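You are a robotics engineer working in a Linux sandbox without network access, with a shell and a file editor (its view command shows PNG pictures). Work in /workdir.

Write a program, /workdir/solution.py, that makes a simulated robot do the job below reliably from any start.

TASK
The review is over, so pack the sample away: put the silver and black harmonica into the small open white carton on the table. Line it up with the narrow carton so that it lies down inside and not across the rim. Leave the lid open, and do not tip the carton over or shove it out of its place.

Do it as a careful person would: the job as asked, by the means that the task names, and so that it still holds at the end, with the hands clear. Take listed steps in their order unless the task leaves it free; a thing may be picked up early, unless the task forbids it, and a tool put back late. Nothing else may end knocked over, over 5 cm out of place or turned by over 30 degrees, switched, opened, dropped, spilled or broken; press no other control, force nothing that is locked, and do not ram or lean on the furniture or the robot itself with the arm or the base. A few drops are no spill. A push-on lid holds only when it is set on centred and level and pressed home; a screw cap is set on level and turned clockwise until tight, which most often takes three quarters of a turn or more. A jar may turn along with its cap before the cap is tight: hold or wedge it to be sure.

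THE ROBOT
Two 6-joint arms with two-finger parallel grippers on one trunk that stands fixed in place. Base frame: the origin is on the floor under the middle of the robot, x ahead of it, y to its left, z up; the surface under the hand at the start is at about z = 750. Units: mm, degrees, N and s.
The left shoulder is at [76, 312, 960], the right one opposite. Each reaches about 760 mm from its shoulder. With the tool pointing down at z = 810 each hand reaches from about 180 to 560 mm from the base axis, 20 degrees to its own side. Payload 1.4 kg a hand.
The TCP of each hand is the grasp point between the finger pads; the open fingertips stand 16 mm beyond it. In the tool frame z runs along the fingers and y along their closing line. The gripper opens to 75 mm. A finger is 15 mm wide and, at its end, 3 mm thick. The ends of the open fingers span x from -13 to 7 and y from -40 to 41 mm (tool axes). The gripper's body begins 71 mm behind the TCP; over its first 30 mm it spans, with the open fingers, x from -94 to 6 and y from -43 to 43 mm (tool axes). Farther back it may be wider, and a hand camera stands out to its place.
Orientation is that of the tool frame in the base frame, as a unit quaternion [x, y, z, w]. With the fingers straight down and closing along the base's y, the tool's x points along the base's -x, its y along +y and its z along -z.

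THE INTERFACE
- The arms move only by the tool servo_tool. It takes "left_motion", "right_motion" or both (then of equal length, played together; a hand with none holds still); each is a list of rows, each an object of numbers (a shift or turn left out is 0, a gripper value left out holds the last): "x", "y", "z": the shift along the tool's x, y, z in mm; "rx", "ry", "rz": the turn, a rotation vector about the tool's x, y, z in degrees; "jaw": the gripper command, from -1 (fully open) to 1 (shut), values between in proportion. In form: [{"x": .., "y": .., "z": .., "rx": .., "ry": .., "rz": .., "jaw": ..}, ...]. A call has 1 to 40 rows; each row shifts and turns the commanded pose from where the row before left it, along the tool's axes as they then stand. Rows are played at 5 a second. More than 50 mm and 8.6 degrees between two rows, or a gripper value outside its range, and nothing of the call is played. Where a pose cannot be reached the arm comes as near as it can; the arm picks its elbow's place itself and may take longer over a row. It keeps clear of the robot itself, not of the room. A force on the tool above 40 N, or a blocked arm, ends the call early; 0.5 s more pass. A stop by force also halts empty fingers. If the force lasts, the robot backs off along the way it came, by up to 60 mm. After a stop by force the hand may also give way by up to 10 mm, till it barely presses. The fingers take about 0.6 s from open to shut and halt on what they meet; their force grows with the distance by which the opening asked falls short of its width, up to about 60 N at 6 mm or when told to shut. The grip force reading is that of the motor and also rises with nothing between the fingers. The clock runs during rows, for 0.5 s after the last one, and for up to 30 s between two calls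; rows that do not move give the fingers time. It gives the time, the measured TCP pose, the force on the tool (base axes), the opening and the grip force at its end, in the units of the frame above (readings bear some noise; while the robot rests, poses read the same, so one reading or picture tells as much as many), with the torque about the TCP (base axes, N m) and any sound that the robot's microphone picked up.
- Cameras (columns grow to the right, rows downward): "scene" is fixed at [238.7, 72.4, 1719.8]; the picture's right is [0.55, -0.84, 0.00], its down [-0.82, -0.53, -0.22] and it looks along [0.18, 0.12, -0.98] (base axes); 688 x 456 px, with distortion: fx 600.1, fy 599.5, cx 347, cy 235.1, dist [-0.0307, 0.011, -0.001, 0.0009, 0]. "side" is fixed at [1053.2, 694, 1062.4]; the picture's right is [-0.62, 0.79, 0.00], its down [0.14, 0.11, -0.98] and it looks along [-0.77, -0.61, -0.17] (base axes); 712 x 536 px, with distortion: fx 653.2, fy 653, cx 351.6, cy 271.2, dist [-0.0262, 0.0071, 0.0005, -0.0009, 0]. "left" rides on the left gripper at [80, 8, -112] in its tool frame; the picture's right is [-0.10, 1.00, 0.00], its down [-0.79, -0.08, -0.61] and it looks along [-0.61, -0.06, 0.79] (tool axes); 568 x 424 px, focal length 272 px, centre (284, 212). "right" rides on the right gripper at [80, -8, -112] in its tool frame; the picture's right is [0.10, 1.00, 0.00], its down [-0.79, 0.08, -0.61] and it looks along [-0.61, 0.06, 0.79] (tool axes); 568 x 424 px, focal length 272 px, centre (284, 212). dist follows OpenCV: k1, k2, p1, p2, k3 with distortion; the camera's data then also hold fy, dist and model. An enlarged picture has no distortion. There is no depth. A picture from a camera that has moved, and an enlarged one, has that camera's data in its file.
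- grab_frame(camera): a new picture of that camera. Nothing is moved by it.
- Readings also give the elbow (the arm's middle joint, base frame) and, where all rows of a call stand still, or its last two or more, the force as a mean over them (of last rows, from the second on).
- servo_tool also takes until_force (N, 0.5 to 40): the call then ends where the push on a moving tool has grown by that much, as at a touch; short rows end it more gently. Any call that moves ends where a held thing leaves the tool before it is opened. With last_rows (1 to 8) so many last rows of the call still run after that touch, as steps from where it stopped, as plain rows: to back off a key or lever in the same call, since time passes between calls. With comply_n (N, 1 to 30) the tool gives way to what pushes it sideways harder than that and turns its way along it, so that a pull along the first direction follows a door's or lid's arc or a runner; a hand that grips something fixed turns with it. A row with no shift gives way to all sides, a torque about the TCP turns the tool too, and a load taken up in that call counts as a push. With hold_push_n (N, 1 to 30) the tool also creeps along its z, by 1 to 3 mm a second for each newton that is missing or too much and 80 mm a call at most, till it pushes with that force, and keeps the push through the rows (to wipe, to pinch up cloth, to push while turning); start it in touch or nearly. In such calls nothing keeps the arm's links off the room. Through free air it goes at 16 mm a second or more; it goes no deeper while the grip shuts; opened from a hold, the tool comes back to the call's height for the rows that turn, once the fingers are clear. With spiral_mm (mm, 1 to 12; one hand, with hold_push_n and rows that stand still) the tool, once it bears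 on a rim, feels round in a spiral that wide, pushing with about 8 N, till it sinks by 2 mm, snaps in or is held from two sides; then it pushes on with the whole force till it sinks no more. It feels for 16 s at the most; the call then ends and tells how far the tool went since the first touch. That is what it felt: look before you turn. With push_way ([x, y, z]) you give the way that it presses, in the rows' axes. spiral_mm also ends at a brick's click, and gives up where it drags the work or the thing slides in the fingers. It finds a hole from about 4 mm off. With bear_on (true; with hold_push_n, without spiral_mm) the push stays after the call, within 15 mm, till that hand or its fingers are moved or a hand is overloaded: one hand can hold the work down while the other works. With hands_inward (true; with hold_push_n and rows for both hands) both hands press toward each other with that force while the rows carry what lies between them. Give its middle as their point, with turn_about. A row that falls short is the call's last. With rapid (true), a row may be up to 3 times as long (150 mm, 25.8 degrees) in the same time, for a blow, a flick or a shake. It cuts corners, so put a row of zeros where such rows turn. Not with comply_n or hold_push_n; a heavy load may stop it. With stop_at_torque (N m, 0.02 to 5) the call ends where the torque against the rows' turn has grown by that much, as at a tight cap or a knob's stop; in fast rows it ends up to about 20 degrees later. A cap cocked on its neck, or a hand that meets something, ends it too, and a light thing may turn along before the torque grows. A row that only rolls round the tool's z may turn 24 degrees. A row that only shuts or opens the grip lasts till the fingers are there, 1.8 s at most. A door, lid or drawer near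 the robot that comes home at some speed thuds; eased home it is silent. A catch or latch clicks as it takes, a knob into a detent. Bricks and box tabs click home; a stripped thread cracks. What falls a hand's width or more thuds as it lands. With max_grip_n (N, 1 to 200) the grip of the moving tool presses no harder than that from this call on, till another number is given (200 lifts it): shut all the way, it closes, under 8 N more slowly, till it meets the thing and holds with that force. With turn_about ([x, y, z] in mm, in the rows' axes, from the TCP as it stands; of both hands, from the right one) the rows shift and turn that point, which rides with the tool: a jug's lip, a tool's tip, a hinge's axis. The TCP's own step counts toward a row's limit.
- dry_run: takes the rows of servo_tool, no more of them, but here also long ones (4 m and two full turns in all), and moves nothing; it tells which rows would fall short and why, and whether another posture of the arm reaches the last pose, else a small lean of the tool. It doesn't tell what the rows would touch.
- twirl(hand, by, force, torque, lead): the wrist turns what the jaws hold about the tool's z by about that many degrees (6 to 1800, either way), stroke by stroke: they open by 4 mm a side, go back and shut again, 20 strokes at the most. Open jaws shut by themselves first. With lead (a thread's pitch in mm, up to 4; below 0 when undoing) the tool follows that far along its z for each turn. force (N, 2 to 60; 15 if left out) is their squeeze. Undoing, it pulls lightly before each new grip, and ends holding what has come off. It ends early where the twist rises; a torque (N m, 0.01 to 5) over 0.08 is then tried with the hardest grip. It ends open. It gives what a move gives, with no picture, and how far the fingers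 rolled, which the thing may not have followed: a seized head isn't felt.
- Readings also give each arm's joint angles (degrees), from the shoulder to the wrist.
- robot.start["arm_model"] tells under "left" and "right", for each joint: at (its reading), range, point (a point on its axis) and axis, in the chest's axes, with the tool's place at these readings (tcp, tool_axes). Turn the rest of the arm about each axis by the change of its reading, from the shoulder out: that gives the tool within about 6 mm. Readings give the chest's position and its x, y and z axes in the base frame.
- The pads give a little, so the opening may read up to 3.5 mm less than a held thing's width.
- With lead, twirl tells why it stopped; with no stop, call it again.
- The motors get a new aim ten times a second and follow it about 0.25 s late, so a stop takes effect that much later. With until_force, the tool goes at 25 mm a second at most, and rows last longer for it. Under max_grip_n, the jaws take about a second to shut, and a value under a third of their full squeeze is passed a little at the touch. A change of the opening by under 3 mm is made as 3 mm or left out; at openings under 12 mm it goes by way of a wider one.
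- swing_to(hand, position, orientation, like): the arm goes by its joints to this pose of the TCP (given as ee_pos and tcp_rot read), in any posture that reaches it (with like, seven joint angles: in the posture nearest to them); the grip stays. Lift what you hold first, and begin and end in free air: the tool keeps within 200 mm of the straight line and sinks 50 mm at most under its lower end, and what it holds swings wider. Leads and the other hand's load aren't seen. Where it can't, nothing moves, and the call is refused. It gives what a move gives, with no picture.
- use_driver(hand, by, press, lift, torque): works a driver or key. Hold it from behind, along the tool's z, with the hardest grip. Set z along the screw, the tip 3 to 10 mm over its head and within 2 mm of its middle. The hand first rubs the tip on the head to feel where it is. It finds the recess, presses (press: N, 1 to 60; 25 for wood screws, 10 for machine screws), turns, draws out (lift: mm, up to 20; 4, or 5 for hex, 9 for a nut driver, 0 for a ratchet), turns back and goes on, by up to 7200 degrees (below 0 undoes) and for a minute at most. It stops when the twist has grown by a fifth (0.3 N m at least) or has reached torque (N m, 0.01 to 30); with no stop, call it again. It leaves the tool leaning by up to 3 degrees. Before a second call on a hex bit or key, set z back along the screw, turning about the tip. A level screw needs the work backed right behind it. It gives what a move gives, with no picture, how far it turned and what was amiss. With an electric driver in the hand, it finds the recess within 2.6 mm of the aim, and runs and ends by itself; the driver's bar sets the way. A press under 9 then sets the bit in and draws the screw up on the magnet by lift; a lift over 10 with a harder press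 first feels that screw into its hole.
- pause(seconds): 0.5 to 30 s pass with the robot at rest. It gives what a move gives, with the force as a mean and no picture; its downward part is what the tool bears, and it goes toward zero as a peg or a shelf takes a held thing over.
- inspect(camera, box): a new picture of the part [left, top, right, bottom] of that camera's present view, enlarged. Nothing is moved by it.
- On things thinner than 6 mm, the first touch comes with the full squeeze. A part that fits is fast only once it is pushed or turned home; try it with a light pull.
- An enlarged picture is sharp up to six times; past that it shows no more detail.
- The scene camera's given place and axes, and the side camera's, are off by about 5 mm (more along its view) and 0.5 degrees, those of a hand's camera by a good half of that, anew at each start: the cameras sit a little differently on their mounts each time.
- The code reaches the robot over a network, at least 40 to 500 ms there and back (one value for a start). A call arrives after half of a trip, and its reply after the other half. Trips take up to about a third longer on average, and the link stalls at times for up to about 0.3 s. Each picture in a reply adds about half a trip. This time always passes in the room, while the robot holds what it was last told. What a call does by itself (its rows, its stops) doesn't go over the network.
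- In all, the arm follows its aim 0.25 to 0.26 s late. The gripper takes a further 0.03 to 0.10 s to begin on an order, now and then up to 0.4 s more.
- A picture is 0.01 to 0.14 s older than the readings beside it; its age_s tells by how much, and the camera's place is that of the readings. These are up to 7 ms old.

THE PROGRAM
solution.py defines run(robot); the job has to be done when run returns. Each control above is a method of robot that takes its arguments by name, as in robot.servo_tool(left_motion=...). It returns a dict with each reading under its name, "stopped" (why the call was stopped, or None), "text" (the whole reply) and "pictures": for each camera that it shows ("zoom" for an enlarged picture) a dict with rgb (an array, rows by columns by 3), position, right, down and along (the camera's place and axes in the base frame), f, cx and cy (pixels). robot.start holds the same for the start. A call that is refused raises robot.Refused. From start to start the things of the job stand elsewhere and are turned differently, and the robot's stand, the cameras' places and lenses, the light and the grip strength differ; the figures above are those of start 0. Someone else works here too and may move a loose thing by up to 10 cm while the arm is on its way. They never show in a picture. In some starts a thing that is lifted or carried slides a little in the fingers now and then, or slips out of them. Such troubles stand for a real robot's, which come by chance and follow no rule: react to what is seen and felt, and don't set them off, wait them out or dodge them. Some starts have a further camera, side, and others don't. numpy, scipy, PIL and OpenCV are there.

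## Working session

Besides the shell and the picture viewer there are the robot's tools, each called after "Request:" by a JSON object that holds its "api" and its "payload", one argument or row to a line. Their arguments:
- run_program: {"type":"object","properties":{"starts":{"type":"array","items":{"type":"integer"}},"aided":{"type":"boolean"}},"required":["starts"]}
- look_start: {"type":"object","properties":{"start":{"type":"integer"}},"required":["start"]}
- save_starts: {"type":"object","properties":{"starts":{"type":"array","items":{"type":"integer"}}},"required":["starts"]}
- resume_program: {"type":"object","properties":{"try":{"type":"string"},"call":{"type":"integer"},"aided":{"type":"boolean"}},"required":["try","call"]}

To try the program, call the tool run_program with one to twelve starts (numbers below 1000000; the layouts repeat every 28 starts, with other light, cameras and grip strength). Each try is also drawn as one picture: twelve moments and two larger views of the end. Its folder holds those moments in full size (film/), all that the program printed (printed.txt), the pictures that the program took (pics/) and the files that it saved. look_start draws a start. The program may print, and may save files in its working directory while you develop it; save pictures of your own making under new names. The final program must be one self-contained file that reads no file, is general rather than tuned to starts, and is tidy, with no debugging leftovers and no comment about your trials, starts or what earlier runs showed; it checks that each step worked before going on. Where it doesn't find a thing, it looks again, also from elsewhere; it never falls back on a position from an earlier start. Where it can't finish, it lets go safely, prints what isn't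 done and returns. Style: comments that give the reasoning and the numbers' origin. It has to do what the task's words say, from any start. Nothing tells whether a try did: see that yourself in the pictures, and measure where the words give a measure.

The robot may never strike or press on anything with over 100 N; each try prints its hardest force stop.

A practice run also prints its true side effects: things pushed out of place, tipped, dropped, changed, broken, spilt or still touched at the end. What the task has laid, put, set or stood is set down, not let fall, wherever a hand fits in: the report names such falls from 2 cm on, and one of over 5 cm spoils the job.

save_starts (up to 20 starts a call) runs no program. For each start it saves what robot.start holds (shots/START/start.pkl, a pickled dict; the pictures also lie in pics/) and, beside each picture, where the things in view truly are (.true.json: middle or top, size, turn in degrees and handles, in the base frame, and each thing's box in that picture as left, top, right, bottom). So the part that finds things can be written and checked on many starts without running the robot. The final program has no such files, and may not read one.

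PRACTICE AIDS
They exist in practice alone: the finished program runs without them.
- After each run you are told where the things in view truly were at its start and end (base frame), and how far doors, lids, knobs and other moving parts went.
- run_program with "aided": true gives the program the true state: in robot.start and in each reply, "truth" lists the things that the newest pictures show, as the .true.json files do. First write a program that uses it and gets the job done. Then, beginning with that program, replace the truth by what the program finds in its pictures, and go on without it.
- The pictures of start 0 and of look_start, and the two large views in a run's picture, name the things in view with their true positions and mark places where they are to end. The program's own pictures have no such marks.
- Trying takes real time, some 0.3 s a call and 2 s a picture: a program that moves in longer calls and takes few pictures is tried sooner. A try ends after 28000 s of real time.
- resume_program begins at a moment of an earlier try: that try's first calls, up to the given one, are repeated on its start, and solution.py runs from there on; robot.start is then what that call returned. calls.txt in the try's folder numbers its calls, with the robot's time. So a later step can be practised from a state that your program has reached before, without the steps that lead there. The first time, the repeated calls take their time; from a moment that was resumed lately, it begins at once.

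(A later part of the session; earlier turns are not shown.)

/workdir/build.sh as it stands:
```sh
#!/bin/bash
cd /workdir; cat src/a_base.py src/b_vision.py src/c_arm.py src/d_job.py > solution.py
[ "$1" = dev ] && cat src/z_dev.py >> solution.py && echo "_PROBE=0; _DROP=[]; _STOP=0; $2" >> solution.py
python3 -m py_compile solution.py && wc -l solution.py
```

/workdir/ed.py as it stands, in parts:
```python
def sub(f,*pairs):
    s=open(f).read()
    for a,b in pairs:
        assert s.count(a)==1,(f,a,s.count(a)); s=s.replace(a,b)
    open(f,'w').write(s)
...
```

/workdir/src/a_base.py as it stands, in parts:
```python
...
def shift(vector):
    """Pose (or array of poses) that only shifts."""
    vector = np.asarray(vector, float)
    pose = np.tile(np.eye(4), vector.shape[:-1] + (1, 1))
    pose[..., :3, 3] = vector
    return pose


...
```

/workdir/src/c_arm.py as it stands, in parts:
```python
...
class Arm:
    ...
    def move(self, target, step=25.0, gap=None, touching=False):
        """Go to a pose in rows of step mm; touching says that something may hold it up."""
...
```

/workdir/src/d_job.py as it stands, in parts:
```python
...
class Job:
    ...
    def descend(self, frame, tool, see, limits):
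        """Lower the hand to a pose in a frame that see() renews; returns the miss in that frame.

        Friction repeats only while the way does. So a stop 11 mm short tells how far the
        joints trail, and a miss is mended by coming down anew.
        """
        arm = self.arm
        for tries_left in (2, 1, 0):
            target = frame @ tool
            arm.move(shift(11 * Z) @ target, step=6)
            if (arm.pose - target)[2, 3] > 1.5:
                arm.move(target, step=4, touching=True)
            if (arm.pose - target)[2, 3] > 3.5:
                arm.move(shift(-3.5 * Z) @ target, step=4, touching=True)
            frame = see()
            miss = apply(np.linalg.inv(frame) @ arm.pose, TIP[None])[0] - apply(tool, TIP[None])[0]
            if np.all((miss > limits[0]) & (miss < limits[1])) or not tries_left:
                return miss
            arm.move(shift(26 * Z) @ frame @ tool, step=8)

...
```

```bash
cd /workdir; ./build.sh dev; cat summ.py; cat lg.sh; cat ed.py; cat show.py; cat showm.py
```

```text
1159 solution.py
import sys,re,glob
for d in sorted(glob.glob(f'/workdir/runs/{sys.argv[1]}_start*'),key=lambda s:int(s.split('start')[1])):
    out=[]; last=''
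    for l in open(d+'/log.txt'):
        l=re.sub(r' +',' ',l.strip()).replace('[ ','[')
        m=re.search(r'fit\d+ (\w+) \S+ sup (\S+)',l)
        if m and m[1] not in('find_carton','harmonica_inside'): out.append({'find_harmonica':'F','see_harmonica':'h','see_load':'l','see_carton':'c'}.get(m[1],m[1])+m[2][1:])
        elif l.startswith('LID'): out.append('LID'+l.split()[1]+':'+l.split()[3][1:])
        elif l.startswith('plan') and 'inf' not in l: t=l.split(); out.append(f"{t[1][0].upper()}{t[3]}(p{t[-3]} r{t[-1]})")
        elif l.startswith('DESCEND'): out.append('miss'+l[13:])
        elif 'set_gap' in l: t=l.split(); out.append(f'g{t[2]}>{t[4]}')
        elif l.startswith('RELEASE'): out.append('REL room '+re.search(r'room (\S+)',l)[1]+' '+re.search(r'harm (\[.*?\])',l)[1])
        elif l.startswith('PROBE'): out.append('probe'+l.split()[-1])
        elif l.startswith('PRINT inside'): out.append('in('+l[13:]+')')
        elif l.startswith(('SETBACK','STOP','Traceback')): out.append('!!'+l[:70]+'!!')
        elif l.startswith('PRINT') and 'Starting' not in l: out.append('=> '+l[6:30])
    print(d.split('start')[1],' '.join(out)[:1100])
#!/bin/bash
# lg.sh run from_pattern n
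awk -v pat="$2" -v n="$3" '$0~pat&&!p{p=1} p&&n-->0{print}' /workdir/runs/$1/log.txt | grep -v -E "^left_|^right_|find_carton|^$" | sed -E 's/ rot \[[^]]*\]//; s/ short 0//; s/ F \[[^]]*\]//; s/ skew.*//; s/\.0([],yt ])/\1/g; s/ +/ /g; s/\[ /[/g; s/ (left|right) to / /; s/see_//' | cut -c1-170
def sub(f,*pairs):
    s=open(f).read()
    for a,b in pairs:
        assert s.count(a)==1,(f,a,s.count(a)); s=s.replace(a,b)
    open(f,'w').write(s)
def cut(f,a,b,new):
    s=open(f).read(); i=s.index(a); j=s.index(b,i) if b else len(s)
    open(f,'w').write(s[:i]+new+s[j:])
import pickle,sys,numpy as np,cv2
from vis import *
from mont import mont
globals().update(load())
def getfits(run):
    P,F=pickle.load(open(f'/workdir/runs/{run}/fits.pkl','rb'))
    for p in P: p['data']['rgb']=cv2.imdecode(p['data']['rgb'],1)
    return P,F
def picof(P,f):
    p=P[f['pic']]; pic=Picture(p['data']); pic.eye,pic.axes=p['eye'],p['axes']; pic.hidden=cv2.imdecode(f['hidden'],0); pic.rgb=p['data']['rgb']; return pic
def shapeof(f): return HARMONICA_SHAPE if f['lid'] is None else CartonShape(f['lid'])
def render(P,f,crop=True):
    pic=picof(P,f); F=Fitter(pic,pic.plain_contrast())
    return draw(pic.rgb,F,[(shapeof(f),f['pose'],(0,0,255))],2,crop=crop)
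if __name__=='__main__':
    ims=[];lab=[]
    for a in sys.argv[1:]:
        run,ids=a.split(':'); P,F=getfits(run)
        for i in ids.split(','):
            crop=not i.endswith('f'); i=int(i.rstrip('f')); ims.append(render(P,F[i],crop)); lab.append(f"{run[3:]}:{i} {F[i]['sup']:.2f}")
    mont(ims,'/workdir/pics/m0.png',cols=min(4,len(ims)),w=400,h=330,labels=lab)
from show import *
ims=[];lab=[]
for a in sys.argv[1:]:
    run,ids=a.split(':'); P,F=getfits(run)
    for i in map(int,ids.split(',')):
        f=F[i]; pic=picof(P,f); m=pic.silhouette_contrast(f['guess'])[...,0]; rgb=pic.rgb.copy(); rgb[abs(m-0.075)<0.022]=(255,255,0)
        ims.append(draw(rgb,Fitter(pic,pic.plain_contrast()),[(HARMONICA_SHAPE,f['pose'],(0,0,255))],3)); lab.append(f"{run[9:]}:{i} {f['sup']:.2f}")
mont(ims,'/workdir/pics/m0.png',cols=min(5,len(ims)),w=300,h=340,labels=lab)
```

Request:
{"api": "run_program", "payload": {
  "starts": [100],
  "aided": true
}}

```text
start 100: the program ran to its end; ended at 87 s after 52 calls; force stops 0; side effects: none; picture: runs/013_start100/film.png
truly, at the start (base frame, mm): harmonica middle [650.0, 180.0, 761.0], turned -90.0 degrees; carton middle [600.0, -3.0, 765.0], turned -26.0 degrees; small carton lid middle [580.0, -43.0, 797.0], turned to 140.0 degrees (shut 0.0, open 150.0); scale power button middle [544.0, -254.0, 768.0], slid to -0.0 (shut 0.0, open 2.0); tare button middle [544.0, -346.0, 768.0], slid to -0.0 (shut 0.0, open 2.0)
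truly, at the end (base frame, mm): harmonica middle [610.0, -6.0, 763.0], turned -26.0 degrees; carton middle [605.0, -5.0, 765.0], turned -27.0 degrees; tare button middle [544.0, -346.0, 768.0], slid to -0.0 (shut 0.0, open 2.0); scale power button middle [544.0, -254.0, 768.0], slid to -0.0 (shut 0.0, open 2.0); calliper slider middle [533.0, -444.0, 757.0], slid to 12.0 (shut 0.0, open 145.0); digital calliper middle [524.0, -501.0, 754.0], turned -90.0 degrees; digital scale middle [600.0, -300.0, 760.0], turned -90.0 degrees; video light middle [221.0, 829.0, 879.0], turned -90.0 degrees
truly, parts that move: small carton lid turns from 0 (shut) to 150 (open) degrees: 140 at the start, 140 to 140.2 on the way, 140.2 at the end; scale power button slides from 0 (shut) to 2 (open) mm: -0 at the start, -0 to -0 on the way, -0 at the end; tare button slides from 0 (shut) to 2 (open) mm: -0 at the start, -0 to -0 on the way, -0 at the end; calliper slider slides from 0 (shut) to 145 (open) mm: 12 at the start, 12 to 12 on the way, 12 at the end; turntable button slides from 0 (shut) to 2 (open) mm: -0 at the start, -0 to -0 on the way, -0 at the end
Starting again: the left arm was stopped: stopped in row 5 (left hand): the held thing left the tool; the commanded pose is now the measured one.
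The harmonica lies in the carton.
```

```bash
cd /workdir; python3 summ.py 013; ./lg.sh 013_start100 . 200
```

```text
100 LID140:.99 in(0.51 0.11) F.64 L8.1(p35 r21) h.78 h.94 h.89 miss[1.8 2.9 0.6] g0.0>28.6 !!STOP stopped in row 5 (left hand): the held thing left the tool; the c!! !!SETBACK the left arm was stopped: stopped in row 5 (left hand): the he!! LID140:.99 in(0.51 0.11) F.65 L10.9(p35 r27) h.72 h.86 h.84 miss[-0.5 2.9 1.5] g0.0>28.5 l.72 l.69 c.92 c.99 c.94 c.89 c.89 miss[6.4 0.3 4.5] g31.1>31.2 REL room 34.1 [4.3 0.2 14.1] c.91 LID140:.99 in(0.96 0.68) => The harmonica lies in th
[1] t2 park [260. 320.9 1000.1] miss [1.5 0.8 2.6] gap 75.0
[2] t5 park [260. -321.1 1000.1] miss [-0.7 -0.1 0.3] gap 75.0
LID 140 sup 0.99 at [609.6 -6.5 743.5] yaw -26.4
[4] fit4 harmonica_inside H sup 0.51 at [619.7 -20.7 756.4] yaw -26.5 d [15.4 -8.7 -0. -0. -0. -0.1] H[650, 180, 761]y-90t0 C[600, -3, 765]y-26t0
PRINT inside 0.51 0.11
[5] fit5 find_harmonica H sup 0.64 at [660.4 176.5 758.1] yaw 90.1 d [1.5 -0.4 -3.4 -0. 0.1 0.1] H[650, 180, 761]y-90t0 C[600, -3, 765]y-26t0
plan left cost 8.1 yaw -90 tips [0. 0. -2.1] pitch 35 roll 21
plan right cost inf yaw 90 tips [-20. 0. -0.] pitch 0 roll -27
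[6] t14 pick [627.8 231.5 844.2] miss [1.8 1.2 1.3] gap 41.0
[7] fit6 harmonica H sup 0.78 at [658.2 172.5 757. ] yaw -91.9 d [4. -2.1 -4.5 1. 2.3 -1.9] H[650, 180, 761]y-90t0 C[600, -3, 765]y-26t0
[8] t17 pick [652.2 176.1 796.8] miss [-1.6 -0.6 -1.9] gap 41.0
[9] fit7 harmonica H sup 0.94 at [657.7 167. 759.4] yaw -93.3 d [5.4 -0.3 2.6 0.7 -0.4 -1.4] H[650, 180, 761]y-90t0 C[600, -3, 765]y-26t0
[10] t19 descend [651.8 170.8 784.3] miss [2.3 -0.8 1.7] gap 41.0
[11] t20 descend [651.8 170.8 773.3] miss [1.6 -1. 2.3] gap 41.0
[12] fit8 harmonica H sup 0.89 at [656.7 168. 761.2] yaw -93.9 d [-0.9 -1.1 1.8 0.3 0.5 -0.7] H[651, 180, 761]y-90t0 C[600, -3, 765]y-26t0
DESCEND miss [1.8 2.9 0.6]
[13] set_gap 0 -> 28.6 f 34.1
 STOP stopped in row 5 (left hand): the held thing left the tool; the commanded pose is now the measured one clock: 25.0
r
SETBACK the left arm was stopped: stopped in row 5 (left hand): the held thing left the tool; the commanded pose is now the measured one
[14] t25 pick [657.6 167.5 818.7] miss [2.7 0.3 1.4] gap 0.4
PRINT Starting again: the left arm was stopped: stopped in row 5 (left hand): the held thing left the tool; the commanded pose is now the measured one.
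[15] t27 park [660.3 167.8 881. ] miss [-3.6 0.3 -5.6] gap 0.4
[16] t31 park [260. 320.9 1000.1] miss [-7.4 -3. 1.7] gap 74.9
LID 140 sup 0.99 at [609.6 -6.4 743.1] yaw -26.4
[18] fit13 harmonica_inside H sup 0.51 at [619.8 -20.7 756. ] yaw -26.4 d [15.5 -8.8 -0. -0. -0. -0. ] H[662, 173, 761]y-95t0 C[600, -3, 765]y-26t0
PRINT inside 0.51 0.11
[19] fit14 find_harmonica H sup 0.65 at [672.8 169.1 757.2] yaw 84.5 d [1.1 0.6 -4.3 -0. 0.1 0.5] H[662, 173, 761]y-95t0 C[600, -3, 765]y-26t0
plan left cost 10.9 yaw -96 tips [0. 0. -0.] pitch 35 roll 27
plan right cost inf yaw 84 tips [-20. 0. -0.] pitch 0 roll -27
[20] t40 pick [637. 227.9 842.4] miss [7.7 2.6 6.6] gap 40.7
[21] fit15 harmonica H sup 0.72 at [671.1 165.2 756.1] yaw -97.2 d [4.1 -1.3 -5.4 0.6 2.3 -1.6] H[662, 173, 761]y-95t0 C[600, -3, 765]y-26t0
[22] t43 pick [663.8 169.6 797.4] miss [1. 0.4 1. ] gap 40.7
[23] fit16 harmonica H sup 0.86 at [670.7 158.4 759.1] yaw -97.4 d [6.6 0.4 3.2 0.6 -0.1 -0.2] H[662, 173, 761]y-95t0 C[600, -3, 765]y-26t0
[24] t45 descend [663.4 162.9 785.3] miss [1.6 1.1 2.2] gap 40.7
[25] t47 descend [663.4 162.9 774.3] miss [2.6 -1.1 3. ] gap 40.7
[26] fit17 harmonica H sup 0.84 at [670.4 157.2 760.7] yaw -97.3 d [1.2 -0. 1.7 0.3 0.1 0. ] H[664, 172, 761]y-94t0 C[600, -3, 765]y-26t0
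DESCEND miss [-0.5 2.9 1.5]
[27] set_gap 0 -> 28.5 f 40.3
[28] t51 pick [672.1 158.7 822.5] miss [-1.9 -0.9 -6.2] gap 28.3
[29] fit18 load H sup 0.72 at [677.9 155.1 800.4] yaw -96.8 d [-2.6 -0.7 0.4 -0.2 -0.1 0.6] H[672, 168, 796]y-93t13 C[600, -3, 765]y-26t0
seat [0. 0. 15.2] tips [2. 0. 0.9] pitch 37 cock [0. -0.6 0.1 -13.2 -0.1 0.6]
[30] t56 carry [624.7 64.3 828.9] miss [0. 0.4 -0.1] gap 27.2
[31] fit19 load H sup 0.69 at [627.2 63.2 810.6] yaw -26 d [-0. 0.3 -0.4 0.3 -0.5 -0.3] H[621, 70, 804]y-23t8 C[600, -3, 765]y-26t0
[32] fit20 carton 140 sup 0.92 at [605.7 -7.4 747.6] yaw -29.4 d [-3.1 -2.6 -3.4 3.5 -1.6 -2.9] H[621, 69, 804]y-23t8 C[600, -3, 765]y-26t0
seat [-0. 0. 12.5] tips [2.1 0. 1.3] pitch 37 cock [0. -0.4 0. -12.9 -0.1 0.5]
[33] t59 carry [599.9 -9.7 827.6] miss [1.2 -1.6 4.7] gap 27.2
[34] fit21 carton 140 sup 0.99 at [605. -10.6 754.2] yaw -30.3 d [3.1 1.7 2.5 0. -0.2 -0.9] H[598, -5, 807]y-26t4 C[600, -3, 765]y-26t0
[35] t62 place [603.1 -9.6 812.6] miss [0.6 1.5 -2.5] gap 27.2
[36] fit22 carton 140 sup 0.94 at [605.3 -7.6 754.6] yaw -29.2 d [-0.9 2.8 0.4 0.6 1.5 0.2] H[599, -3, 784]y-27t4 C[600, -3, 765]y-26t0
[37] t64 descend [604.7 -7.9 795.5] miss [3.4 0. 5.7] gap 27.2
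[38] t66 descend [604.7 -7.9 784.5] miss [4.1 -2.7 6.3] gap 27.2
[39] t68 descend [604.7 -7.9 781. ] miss [8.7 -4. 8.4] gap 27.2
[40] fit23 carton 140 sup 0.89 at [607.4 -10.7 755.7] yaw -29.7 d [1.8 -1.1 1.1 0. -0.3 -0.3] H[611, -6, 764]y-27t3 C[603, -4, 765]y-27t0
[41] t70 descend [605.6 -9.7 811.6] miss [-0.5 -0.4 -3.3] gap 27.2
[42] t71 descend [605.6 -9.7 796.6] miss [2.5 -1.9 5.3] gap 27.2
[43] t73 descend [605.6 -9.7 785.6] miss [3.7 -1.2 4.5] gap 27.2
[44] t74 descend [605.6 -9.7 782.1] miss [6.6 -3.7 7.3] gap 27.2
[45] fit24 carton 140 sup 0.89 at [608.4 -11.5 755.2] yaw -28.8 d [1.5 -0.2 -0.5 0.5 0.6 0.6] H[610, -7, 764]y-27t3 C[605, -5, 765]y-27t0
DESCEND miss [6.4 0.3 4.5]
[46] set_gap 31.1 -> 31.2 f 0.1
RELEASE tips [6.4 0.6 15.4] room 34.1 harm [4.3 0.2 14.1] H[610, -6, 763]y-26t0 C[605, -5, 765]y-27t0
[47] t78 release [612.2 -13.4 803.4] miss [1.6 0. 0.6] gap 31.2
[48] fit25 carton 140 sup 0.91 at [611.3 -12.1 756.6] yaw -29.5 d [2.4 1.2 -5.9 0.1 -1.2 -0.1] H[610, -6, 763]y-26t0 C[605, -5, 765]y-27t0
[49] t82 park [613.8 -13.4 881. ] short 5 miss [2.9 -1. -5.4] gap 31.2
[50] t86 park [260. 320.9 1000.1] miss [-1.2 -0.3 1.4] gap 74.9
LID 140 sup 0.99 at [614.5 -7.8 742.9] yaw -26.7
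[52] fit30 harmonica_inside H sup 0.96 at [621.1 -7.2 755.1] yaw -26.5 d [5.6 3. -0.1 3.4 0. 0.2] H[610, -6, 763]y-26t0 C[605, -5, 765]y-27t0
PRINT inside 0.96 0.68
PRINT The harmonica lies in the carton.
```

View /workdir/runs/013_start100/film.png

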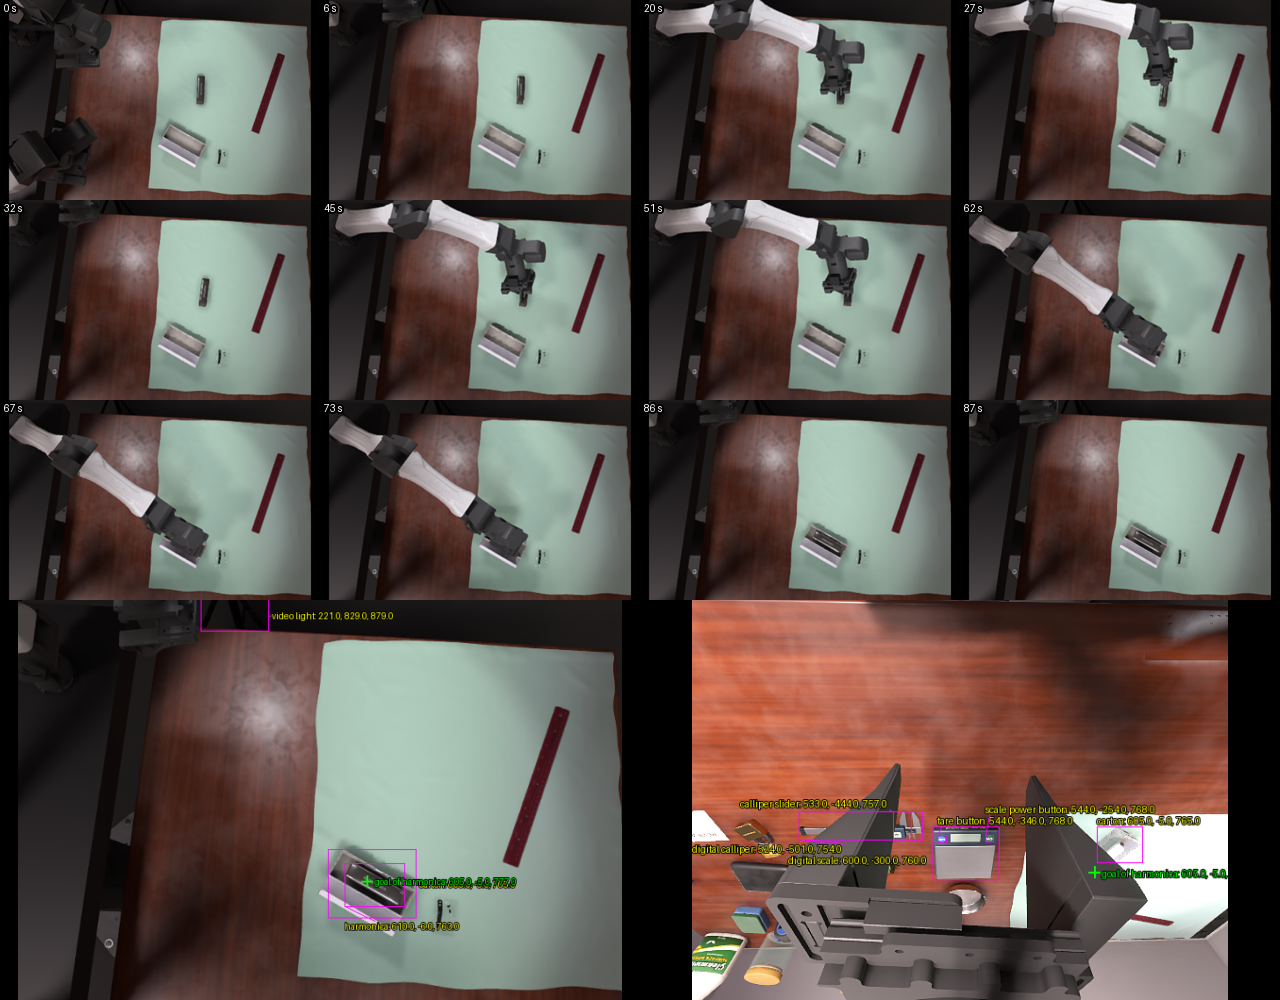

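```bash
cd /workdir; python3 - <<'E'
from ed import *
sub('src/d_job.py',
("""            if (arm.pose - target)[2, 3] > 3.5:
                arm.move(shift(-3.5 * Z) @ target, step=4, touching=True)
""","""            if (arm.pose - target)[2, 3] > limits[1][2] + 1:
                arm.move(shift(-3.5 * Z) @ target, step=4, touching=True)
"""))
E
./build.sh dev
```

```text
1159 solution.py
```

Request:
{"api": "run_program", "payload": {
  "starts": [101,102,103,104,105,106,107,108,109,110,111,113],
  "aided": true
}}

```text
start 101: the program ran to its end; ended at 52 s after 35 calls; force stops 0; side effects: none; picture: runs/014_start101/film.png
truly, at the start (base frame, mm): harmonica middle [600.0, 80.0, 761.0], turned -90.0 degrees; carton middle [550.0, -103.0, 765.0], turned -26.0 degrees; video light middle [171.0, 729.0, 879.0], turned -90.0 degrees; small carton lid middle [530.0, -143.0, 797.0], turned to 140.0 degrees (shut 0.0, open 150.0); scale power button middle [494.0, -354.0, 768.0], slid to -0.0 (shut 0.0, open 2.0); tare button middle [494.0, -446.0, 768.0], slid to -0.0 (shut 0.0, open 2.0); digital scale middle [550.0, -400.0, 760.0], turned -90.0 degrees; pocket clip middle [673.0, -148.0, 752.0], turned -94.0 degrees; zip bag middle [680.0, -153.0, 754.0], its own corners [[665.0, -119.0, 752.0], [657.0, -181.0, 754.0], [697.0, -185.0, 755.0], [703.0, -123.0, 755.0]], 100% lying open
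truly, at the end (base frame, mm): harmonica middle [545.0, -99.0, 763.0], turned -26.0 degrees; carton middle [550.0, -102.0, 765.0], turned -27.0 degrees; scale power button middle [494.0, -354.0, 768.0], slid to -0.0 (shut 0.0, open 2.0); video light middle [171.0, 729.0, 879.0], turned -90.0 degrees; tare button middle [494.0, -446.0, 768.0], slid to -0.0 (shut 0.0, open 2.0); small carton lid middle [530.0, -142.0, 797.0], turned to 140.0 degrees (shut 0.0, open 150.0); digital scale middle [550.0, -400.0, 760.0], turned -90.0 degrees; calliper slider middle [483.0, -544.0, 757.0], slid to 12.0 (shut 0.0, open 145.0); digital calliper middle [474.0, -601.0, 754.0], turned -90.0 degrees
truly, parts that move: small carton lid turns from 0 (shut) to 150 (open) degrees: 140 at the start, 140 to 140 on the way, 140 at the end; scale power button slides from 0 (shut) to 2 (open) mm: -0 at the start, -0 to -0 on the way, -0 at the end; tare button slides from 0 (shut) to 2 (open) mm: -0 at the start, -0 to -0 on the way, -0 at the end; calliper slider slides from 0 (shut) to 145 (open) mm: 12 at the start, 12 to 12 on the way, 12 at the end
The harmonica lies in the carton.

start 102: the program ran to its end; ended at 45 s after 32 calls; force stops 0; side effects: none; picture: runs/014_start102/film.png
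truly, at the start (base frame, mm): harmonica middle [600.0, 30.0, 761.0], turned -90.0 degrees; carton middle [550.0, -153.0, 765.0], turned -26.0 degrees; small carton lid middle [530.0, -193.0, 797.0], turned to 140.0 degrees (shut 0.0, open 150.0); scale power button middle [494.0, -404.0, 768.0], slid to -0.0 (shut 0.0, open 2.0); pocket clip middle [673.0, -198.0, 752.0], turned -94.0 degrees; zip bag middle [680.0, -203.0, 754.0], its own corners [[665.0, -169.0, 752.0], [657.0, -231.0, 754.0], [697.0, -235.0, 755.0], [703.0, -173.0, 755.0]], 100% lying open; clip screw middle [689.0, -184.0, 752.0], turned -62.0 degrees; clip screw middle [690.0, -192.0, 752.0], turned 13.0 degrees
truly, at the end (base frame, mm): harmonica middle [542.0, -149.0, 763.0], turned -26.0 degrees; carton middle [550.0, -153.0, 765.0], turned -27.0 degrees; video light middle [171.0, 679.0, 879.0], turned -90.0 degrees; scale power button middle [494.0, -404.0, 768.0], slid to -0.0 (shut 0.0, open 2.0); small carton lid middle [530.0, -193.0, 797.0], turned to 140.0 degrees (shut 0.0, open 150.0); tare button middle [494.0, -496.0, 768.0], slid to -0.0 (shut 0.0, open 2.0); digital scale middle [550.0, -450.0, 760.0], turned -90.0 degrees; calliper slider middle [483.0, -594.0, 757.0], slid to 12.0 (shut 0.0, open 145.0)
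truly, parts that move: small carton lid turns from 0 (shut) to 150 (open) degrees: 140 at the start, 140 to 140 on the way, 140 at the end; scale power button slides from 0 (shut) to 2 (open) mm: -0 at the start, -0 to -0 on the way, -0 at the end; tare button slides from 0 (shut) to 2 (open) mm: -0 at the start, -0 to -0 on the way, -0 at the end; calliper slider slides from 0 (shut) to 145 (open) mm: 12 at the start, 12 to 12 on the way, 12 at the end; turntable button slides from 0 (shut) to 2 (open) mm: -0 at the start, -0 to -0 on the way, -0 at the end
The harmonica lies in the carton.

start 103: the program ran to its end; ended at 56 s after 32 calls; force stops 0; side effects: none; picture: runs/014_start103/film.png
truly, at the start (base frame, mm): harmonica middle [600.0, 80.0, 761.0], turned -90.0 degrees; carton middle [550.0, -103.0, 765.0], turned -26.0 degrees; small carton lid middle [530.0, -143.0, 797.0], turned to 140.0 degrees (shut 0.0, open 150.0); scale power button middle [494.0, -354.0, 768.0], slid to -0.0 (shut 0.0, open 2.0); tare button middle [494.0, -446.0, 768.0], slid to -0.0 (shut 0.0, open 2.0); digital scale middle [550.0, -400.0, 760.0], turned -90.0 degrees; pocket clip middle [673.0, -148.0, 752.0], turned -94.0 degrees; zip bag middle [680.0, -153.0, 754.0], its own corners [[665.0, -119.0, 752.0], [657.0, -181.0, 754.0], [697.0, -185.0, 755.0], [703.0, -123.0, 755.0]], 100% lying open
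truly, at the end (base frame, mm): harmonica middle [542.0, -101.0, 763.0], turned -27.0 degrees; carton middle [551.0, -104.0, 765.0], turned -25.0 degrees; scale power button middle [494.0, -354.0, 768.0], slid to -0.0 (shut 0.0, open 2.0); video light middle [171.0, 729.0, 879.0], turned -90.0 degrees; tare button middle [494.0, -446.0, 768.0], slid to -0.0 (shut 0.0, open 2.0); small carton lid middle [531.0, -144.0, 798.0], turned to 140.1 degrees (shut 0.0, open 150.0); digital scale middle [550.0, -400.0, 760.0], turned -90.0 degrees; calliper slider middle [483.0, -544.0, 757.0], slid to 12.0 (shut 0.0, open 145.0); digital calliper middle [474.0, -601.0, 754.0], turned -90.0 degrees
truly, parts that move: small carton lid turns from 0 (shut) to 150 (open) degrees: 140 at the start, 140 to 140.1 on the way, 140.1 at the end; scale power button slides from 0 (shut) to 2 (open) mm: -0 at the start, -0 to -0 on the way, -0 at the end; tare button slides from 0 (shut) to 2 (open) mm: -0 at the start, -0 to -0 on the way, -0 at the end; calliper slider slides from 0 (shut) to 145 (open) mm: 12 at the start, 12 to 12 on the way, 12 at the end
The harmonica lies in the carton.

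start 104: the program ran to its end; ended at 49 s after 32 calls; force stops 0; side effects: none; picture: runs/014_start104/film.png
truly, at the start (base frame, mm): harmonica middle [600.0, 80.0, 761.0], turned -90.0 degrees; carton middle [550.0, -103.0, 765.0], turned -26.0 degrees; video light middle [171.0, 729.0, 879.0], turned -90.0 degrees; small carton lid middle [530.0, -143.0, 797.0], turned to 140.0 degrees (shut 0.0, open 150.0); scale power button middle [494.0, -354.0, 768.0], slid to -0.0 (shut 0.0, open 2.0); tare button middle [494.0, -446.0, 768.0], slid to -0.0 (shut 0.0, open 2.0); digital scale middle [550.0, -400.0, 760.0], turned -90.0 degrees; pocket clip middle [673.0, -148.0, 752.0], turned -94.0 degrees
truly, at the end (base frame, mm): harmonica middle [554.0, -102.0, 763.0], turned -27.0 degrees; carton middle [551.0, -102.0, 765.0], turned -27.0 degrees; scale power button middle [494.0, -354.0, 768.0], slid to -0.0 (shut 0.0, open 2.0); video light middle [171.0, 729.0, 879.0], turned -90.0 degrees; tare button middle [494.0, -446.0, 768.0], slid to -0.0 (shut 0.0, open 2.0); small carton lid middle [531.0, -141.0, 798.0], turned to 140.1 degrees (shut 0.0, open 150.0); digital scale middle [550.0, -400.0, 760.0], turned -90.0 degrees; calliper slider middle [483.0, -544.0, 757.0], slid to 12.0 (shut 0.0, open 145.0); digital calliper middle [474.0, -601.0, 754.0], turned -90.0 degrees
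truly, parts that move: small carton lid turns from 0 (shut) to 150 (open) degrees: 140 at the start, 140 to 140.1 on the way, 140.1 at the end; scale power button slides from 0 (shut) to 2 (open) mm: -0 at the start, -0 to -0 on the way, -0 at the end; tare button slides from 0 (shut) to 2 (open) mm: -0 at the start, -0 to -0 on the way, -0 at the end; calliper slider slides from 0 (shut) to 145 (open) mm: 12 at the start, 12 to 12 on the way, 12 at the end
The harmonica lies in the carton.

start 105: the program ran to its end; ended at 54 s after 32 calls; force stops 0; side effects: none; picture: runs/014_start105/film.png
truly, at the start (base frame, mm): harmonica middle [600.0, 130.0, 761.0], turned -90.0 degrees; carton middle [550.0, -53.0, 765.0], turned -26.0 degrees; small carton lid middle [530.0, -93.0, 797.0], turned to 140.0 degrees (shut 0.0, open 150.0); scale power button middle [494.0, -304.0, 768.0], slid to -0.0 (shut 0.0, open 2.0); tare button middle [494.0, -396.0, 768.0], slid to -0.0 (shut 0.0, open 2.0); digital scale middle [550.0, -350.0, 760.0], turned -90.0 degrees
truly, at the end (base frame, mm): harmonica middle [547.0, -52.0, 763.0], turned -26.0 degrees; carton middle [550.0, -53.0, 765.0], turned -26.0 degrees; scale power button middle [494.0, -304.0, 768.0], slid to -0.0 (shut 0.0, open 2.0); tare button middle [494.0, -396.0, 768.0], slid to -0.0 (shut 0.0, open 2.0); calliper slider middle [483.0, -494.0, 757.0], slid to 12.0 (shut 0.0, open 145.0); digital scale middle [550.0, -350.0, 760.0], turned -90.0 degrees; digital calliper middle [474.0, -551.0, 754.0], turned -90.0 degrees; small carton lid middle [530.0, -93.0, 797.0], turned to 140.0 degrees (shut 0.0, open 150.0)
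truly, parts that move: small carton lid turns from 0 (shut) to 150 (open) degrees: 140 at the start, 140 to 140 on the way, 140 at the end; scale power button slides from 0 (shut) to 2 (open) mm: -0 at the start, -0 to -0 on the way, -0 at the end; tare button slides from 0 (shut) to 2 (open) mm: -0 at the start, -0 to -0 on the way, -0 at the end; calliper slider slides from 0 (shut) to 145 (open) mm: 12 at the start, 12 to 12 on the way, 12 at the end; turntable button slides from 0 (shut) to 2 (open) mm: -0 at the start, -0 to -0 on the way, -0 at the end
The harmonica lies in the carton.

start 106: the program ran to its end; ended at 66 s after 40 calls; force stops 0; side effects: none; picture: runs/014_start106/film.png
truly, at the start (base frame, mm): harmonica middle [600.0, 30.0, 761.0], turned -90.0 degrees; carton middle [550.0, -153.0, 765.0], turned -26.0 degrees; small carton lid middle [530.0, -193.0, 797.0], turned to 140.0 degrees (shut 0.0, open 150.0); scale power button middle [494.0, -404.0, 768.0], slid to -0.0 (shut 0.0, open 2.0)
truly, at the end (base frame, mm): harmonica middle [544.0, -148.0, 763.0], turned -25.0 degrees; carton middle [551.0, -153.0, 765.0], turned -27.0 degrees; video light middle [171.0, 679.0, 879.0], turned -90.0 degrees; battery pack middle [114.0, 609.0, 1001.0], turned -90.0 degrees; scale power button middle [494.0, -404.0, 768.0], slid to -0.0 (shut 0.0, open 2.0); small carton lid middle [530.0, -192.0, 797.0], turned to 140.1 degrees (shut 0.0, open 150.0); tare button middle [494.0, -496.0, 768.0], slid to -0.0 (shut 0.0, open 2.0); digital scale middle [550.0, -450.0, 760.0], turned -90.0 degrees; calliper slider middle [483.0, -594.0, 757.0], slid to 12.0 (shut 0.0, open 145.0)
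truly, parts that move: small carton lid turns from 0 (shut) to 150 (open) degrees: 140 at the start, 140 to 140.1 on the way, 140.1 at the end; scale power button slides from 0 (shut) to 2 (open) mm: -0 at the start, -0 to -0 on the way, -0 at the end; tare button slides from 0 (shut) to 2 (open) mm: -0 at the start, -0 to -0 on the way, -0 at the end; calliper slider slides from 0 (shut) to 145 (open) mm: 12 at the start, 12 to 12 on the way, 12 at the end; turntable button slides from 0 (shut) to 2 (open) mm: -0 at the start, -0 to -0 on the way, -0 at the end
The harmonica lies in the carton.

start 107: the program ran to its end; ended at 181 s after 132 calls; force stops 0; side effects: none; picture: runs/014_start107/film.png
truly, at the start (base frame, mm): harmonica middle [600.0, 130.0, 761.0], turned -90.0 degrees; carton middle [550.0, -53.0, 765.0], turned -26.0 degrees; small carton lid middle [530.0, -93.0, 797.0], turned to 140.0 degrees (shut 0.0, open 150.0); scale power button middle [494.0, -304.0, 768.0], slid to -0.0 (shut 0.0, open 2.0); tare button middle [494.0, -396.0, 768.0], slid to -0.0 (shut 0.0, open 2.0); digital scale middle [550.0, -350.0, 760.0], turned -90.0 degrees; pocket clip middle [673.0, -98.0, 752.0], turned -94.0 degrees; zip bag middle [680.0, -103.0, 754.0], its own corners [[665.0, -69.0, 752.0], [657.0, -131.0, 754.0], [697.0, -135.0, 755.0], [703.0, -73.0, 755.0]], 100% lying open
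truly, at the end (base frame, mm): harmonica middle [545.0, -56.0, 763.0], turned -26.0 degrees; carton middle [549.0, -55.0, 765.0], turned -25.0 degrees; scale power button middle [494.0, -304.0, 768.0], slid to -0.0 (shut 0.0, open 2.0); tare button middle [494.0, -396.0, 768.0], slid to -0.0 (shut 0.0, open 2.0); calliper slider middle [483.0, -494.0, 757.0], slid to 12.0 (shut 0.0, open 145.0); digital scale middle [550.0, -350.0, 760.0], turned -90.0 degrees; digital calliper middle [474.0, -551.0, 754.0], turned -90.0 degrees; small carton lid middle [530.0, -95.0, 797.0], turned to 140.2 degrees (shut 0.0, open 150.0)
truly, parts that move: small carton lid turns from 0 (shut) to 150 (open) degrees: 140 at the start, 140 to 140.2 on the way, 140.2 at the end; scale power button slides from 0 (shut) to 2 (open) mm: -0 at the start, -0 to -0 on the way, -0 at the end; tare button slides from 0 (shut) to 2 (open) mm: -0 at the start, -0 to -0 on the way, -0 at the end; calliper slider slides from 0 (shut) to 145 (open) mm: 12 at the start, 12 to 12 on the way, 12 at the end; turntable button slides from 0 (shut) to 2 (open) mm: -0 at the start, -0 to -0 on the way, -0 at the end
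Starting again: neither arm reaches both the harmonica and the carton.
Starting again: neither arm reaches both the harmonica and the carton.
Starting again: neither arm reaches both the harmonica and the carton.
Starting again: neither arm reaches both the harmonica and the carton.
Starting again: neither arm reaches both the harmonica and the carton.
Not done: the harmonica is not in the carton (neither arm reaches both the harmonica and the carton).

start 108: the program ran to its end; ended at 53 s after 36 calls; force stops 0; side effects: none; picture: runs/014_start108/film.png
truly, at the start (base frame, mm): harmonica middle [600.0, 80.0, 761.0], turned -90.0 degrees; carton middle [550.0, -103.0, 765.0], turned -26.0 degrees; small carton lid middle [530.0, -143.0, 797.0], turned to 140.0 degrees (shut 0.0, open 150.0); scale power button middle [494.0, -354.0, 768.0], slid to -0.0 (shut 0.0, open 2.0); tare button middle [494.0, -446.0, 768.0], slid to -0.0 (shut 0.0, open 2.0); digital scale middle [550.0, -400.0, 760.0], turned -90.0 degrees; pocket clip middle [673.0, -148.0, 752.0], turned -94.0 degrees; zip bag middle [680.0, -153.0, 754.0], its own corners [[665.0, -119.0, 752.0], [657.0, -181.0, 754.0], [697.0, -185.0, 755.0], [703.0, -123.0, 755.0]], 100% lying open
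truly, at the end (base frame, mm): harmonica middle [549.0, -102.0, 763.0], turned -26.0 degrees; carton middle [550.0, -103.0, 765.0], turned -27.0 degrees; scale power button middle [494.0, -354.0, 768.0], slid to -0.0 (shut 0.0, open 2.0); video light middle [171.0, 729.0, 879.0], turned -90.0 degrees; tare button middle [494.0, -446.0, 768.0], slid to -0.0 (shut 0.0, open 2.0); small carton lid middle [530.0, -143.0, 797.0], turned to 140.0 degrees (shut 0.0, open 150.0); digital scale middle [550.0, -400.0, 760.0], turned -90.0 degrees; calliper slider middle [483.0, -544.0, 757.0], slid to 12.0 (shut 0.0, open 145.0); digital calliper middle [474.0, -601.0, 754.0], turned -90.0 degrees
truly, parts that move: small carton lid turns from 0 (shut) to 150 (open) degrees: 140 at the start, 140 to 140 on the way, 140 at the end; scale power button slides from 0 (shut) to 2 (open) mm: -0 at the start, -0 to -0 on the way, -0 at the end; tare button slides from 0 (shut) to 2 (open) mm: -0 at the start, -0 to -0 on the way, -0 at the end; calliper slider slides from 0 (shut) to 145 (open) mm: 12 at the start, 12 to 12 on the way, 12 at the end; turntable button slides from 0 (shut) to 2 (open) mm: -0 at the start, -0 to -0 on the way, -0 at the end
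The harmonica lies in the carton.

start 109: the program ran to its end; ended at 57 s after 40 calls; force stops 0; side effects: none; picture: runs/014_start109/film.png
truly, at the start (base frame, mm): harmonica middle [600.0, 80.0, 761.0], turned -90.0 degrees; carton middle [550.0, -103.0, 765.0], turned -26.0 degrees; small carton lid middle [530.0, -143.0, 797.0], turned to 140.0 degrees (shut 0.0, open 150.0); scale power button middle [494.0, -354.0, 768.0], slid to -0.0 (shut 0.0, open 2.0)
truly, at the end (base frame, mm): harmonica middle [552.0, -105.0, 763.0], turned -26.0 degrees; carton middle [550.0, -105.0, 765.0], turned -25.0 degrees; scale power button middle [494.0, -354.0, 768.0], slid to -0.0 (shut 0.0, open 2.0); video light middle [171.0, 729.0, 879.0], turned -90.0 degrees; tare button middle [494.0, -446.0, 768.0], slid to -0.0 (shut 0.0, open 2.0); small carton lid middle [531.0, -145.0, 797.0], turned to 140.1 degrees (shut 0.0, open 150.0); digital scale middle [550.0, -400.0, 760.0], turned -90.0 degrees; calliper slider middle [483.0, -544.0, 757.0], slid to 12.0 (shut 0.0, open 145.0); digital calliper middle [474.0, -601.0, 754.0], turned -90.0 degrees
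truly, parts that move: small carton lid turns from 0 (shut) to 150 (open) degrees: 140 at the start, 140 to 140.1 on the way, 140.1 at the end; scale power button slides from 0 (shut) to 2 (open) mm: -0 at the start, -0 to -0 on the way, -0 at the end; tare button slides from 0 (shut) to 2 (open) mm: -0 at the start, -0 to -0 on the way, -0 at the end; calliper slider slides from 0 (shut) to 145 (open) mm: 12 at the start, 12 to 12 on the way, 12 at the end; turntable button slides from 0 (shut) to 2 (open) mm: -0 at the start, -0 to -0 on the way, -0 at the end
The harmonica lies in the carton.

start 110: the program ran to its end; ended at 51 s after 32 calls; force stops 0; side effects: none; picture: runs/014_start110/film.png
truly, at the start (base frame, mm): harmonica middle [600.0, 130.0, 761.0], turned -90.0 degrees; carton middle [550.0, -53.0, 765.0], turned -26.0 degrees; small carton lid middle [530.0, -93.0, 797.0], turned to 140.0 degrees (shut 0.0, open 150.0); scale power button middle [494.0, -304.0, 768.0], slid to -0.0 (shut 0.0, open 2.0); tare button middle [494.0, -396.0, 768.0], slid to -0.0 (shut 0.0, open 2.0); digital scale middle [550.0, -350.0, 760.0], turned -90.0 degrees; pocket clip middle [673.0, -98.0, 752.0], turned -94.0 degrees; zip bag middle [680.0, -103.0, 754.0], its own corners [[665.0, -69.0, 752.0], [657.0, -131.0, 754.0], [697.0, -135.0, 755.0], [703.0, -73.0, 755.0]], 100% lying open
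truly, at the end (base frame, mm): harmonica middle [549.0, -52.0, 763.0], turned -27.0 degrees; carton middle [550.0, -53.0, 765.0], turned -26.0 degrees; scale power button middle [494.0, -304.0, 768.0], slid to -0.0 (shut 0.0, open 2.0); tare button middle [494.0, -396.0, 768.0], slid to -0.0 (shut 0.0, open 2.0); calliper slider middle [483.0, -494.0, 757.0], slid to 12.0 (shut 0.0, open 145.0); digital scale middle [550.0, -350.0, 760.0], turned -90.0 degrees; video light middle [171.0, 779.0, 879.0], turned -90.0 degrees; digital calliper middle [474.0, -551.0, 754.0], turned -90.0 degrees; small carton lid middle [530.0, -93.0, 797.0], turned to 140.1 degrees (shut 0.0, open 150.0)
truly, parts that move: small carton lid turns from 0 (shut) to 150 (open) degrees: 140 at the start, 140 to 140.1 on the way, 140.1 at the end; scale power button slides from 0 (shut) to 2 (open) mm: -0 at the start, -0 to -0 on the way, -0 at the end; tare button slides from 0 (shut) to 2 (open) mm: -0 at the start, -0 to -0 on the way, -0 at the end; calliper slider slides from 0 (shut) to 145 (open) mm: 12 at the start, 12 to 12 on the way, 12 at the end; turntable button slides from 0 (shut) to 2 (open) mm: -0 at the start, -0 to -0 on the way, -0 at the end
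The harmonica lies in the carton.

start 111: the program ran to its end; ended at 48 s after 32 calls; force stops 0; side effects: none; picture: runs/014_start111/film.png
truly, at the start (base frame, mm): harmonica middle [600.0, 80.0, 761.0], turned -90.0 degrees; carton middle [550.0, -103.0, 765.0], turned -26.0 degrees; video light middle [171.0, 729.0, 879.0], turned -90.0 degrees; small carton lid middle [530.0, -143.0, 797.0], turned to 140.0 degrees (shut 0.0, open 150.0); scale power button middle [494.0, -354.0, 768.0], slid to -0.0 (shut 0.0, open 2.0); tare button middle [494.0, -446.0, 768.0], slid to -0.0 (shut 0.0, open 2.0); digital scale middle [550.0, -400.0, 760.0], turned -90.0 degrees
truly, at the end (base frame, mm): harmonica middle [551.0, -103.0, 763.0], turned -26.0 degrees; carton middle [551.0, -104.0, 765.0], turned -27.0 degrees; scale power button middle [494.0, -354.0, 768.0], slid to -0.0 (shut 0.0, open 2.0); video light middle [171.0, 729.0, 879.0], turned -90.0 degrees; tare button middle [494.0, -446.0, 768.0], slid to -0.0 (shut 0.0, open 2.0); small carton lid middle [531.0, -144.0, 797.0], turned to 140.0 degrees (shut 0.0, open 150.0); digital scale middle [550.0, -400.0, 760.0], turned -90.0 degrees; calliper slider middle [483.0, -544.0, 757.0], slid to 12.0 (shut 0.0, open 145.0); digital calliper middle [474.0, -601.0, 754.0], turned -90.0 degrees
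truly, parts that move: small carton lid turns from 0 (shut) to 150 (open) degrees: 140 at the start, 140 to 140 on the way, 140 at the end; scale power button slides from 0 (shut) to 2 (open) mm: -0 at the start, -0 to -0 on the way, -0 at the end; tare button slides from 0 (shut) to 2 (open) mm: -0 at the start, -0 to -0 on the way, -0 at the end; calliper slider slides from 0 (shut) to 145 (open) mm: 12 at the start, 12 to 12 on the way, 12 at the end; turntable button slides from 0 (shut) to 2 (open) mm: -0 at the start, -0 to -0 on the way, -0 at the end
The harmonica lies in the carton.

start 113: the program ran to its end; ended at 174 s after 98 calls; force stops 0; side effects: none; picture: runs/014_start113/film.png
truly, at the start (base frame, mm): harmonica middle [650.0, 130.0, 761.0], turned -90.0 degrees; carton middle [600.0, -53.0, 765.0], turned -26.0 degrees; small carton lid middle [580.0, -93.0, 797.0], turned to 140.0 degrees (shut 0.0, open 150.0); scale power button middle [544.0, -304.0, 768.0], slid to -0.0 (shut 0.0, open 2.0); tare button middle [544.0, -396.0, 768.0], slid to -0.0 (shut 0.0, open 2.0); digital scale middle [600.0, -350.0, 760.0], turned -90.0 degrees
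truly, at the end (base frame, mm): harmonica middle [641.0, 131.0, 761.0], turned -93.0 degrees; carton middle [600.0, -53.0, 765.0], turned -27.0 degrees; scale power button middle [544.0, -304.0, 768.0], slid to -0.0 (shut 0.0, open 2.0); tare button middle [544.0, -396.0, 768.0], slid to -0.0 (shut 0.0, open 2.0); video light middle [221.0, 779.0, 879.0], turned -90.0 degrees; calliper slider middle [533.0, -494.0, 757.0], slid to 12.0 (shut 0.0, open 145.0); digital scale middle [600.0, -350.0, 760.0], turned -90.0 degrees; digital calliper middle [524.0, -551.0, 754.0], turned -90.0 degrees; small carton lid middle [580.0, -93.0, 797.0], turned to 140.0 degrees (shut 0.0, open 150.0)
truly, parts that move: small carton lid turns from 0 (shut) to 150 (open) degrees: 140 at the start, 140 to 140 on the way, 140 at the end; scale power button slides from 0 (shut) to 2 (open) mm: -0 at the start, -0 to -0 on the way, -0 at the end; tare button slides from 0 (shut) to 2 (open) mm: -0 at the start, -0 to -0 on the way, -0 at the end; calliper slider slides from 0 (shut) to 145 (open) mm: 12 at the start, 12 to 12 on the way, 12 at the end
Starting again: the fingers do not get down beside the harmonica.
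Starting again: the harmonica is no longer where it was seen.
Starting again: the harmonica is no longer where it was seen.
Starting again: the fingers do not get down beside the harmonica.
Starting again: the fingers do not get down beside the harmonica.
Starting again: the harmonica is no longer where it was seen.
Not done: the harmonica is not in the carton (the harmonica is no longer where it was seen).
```

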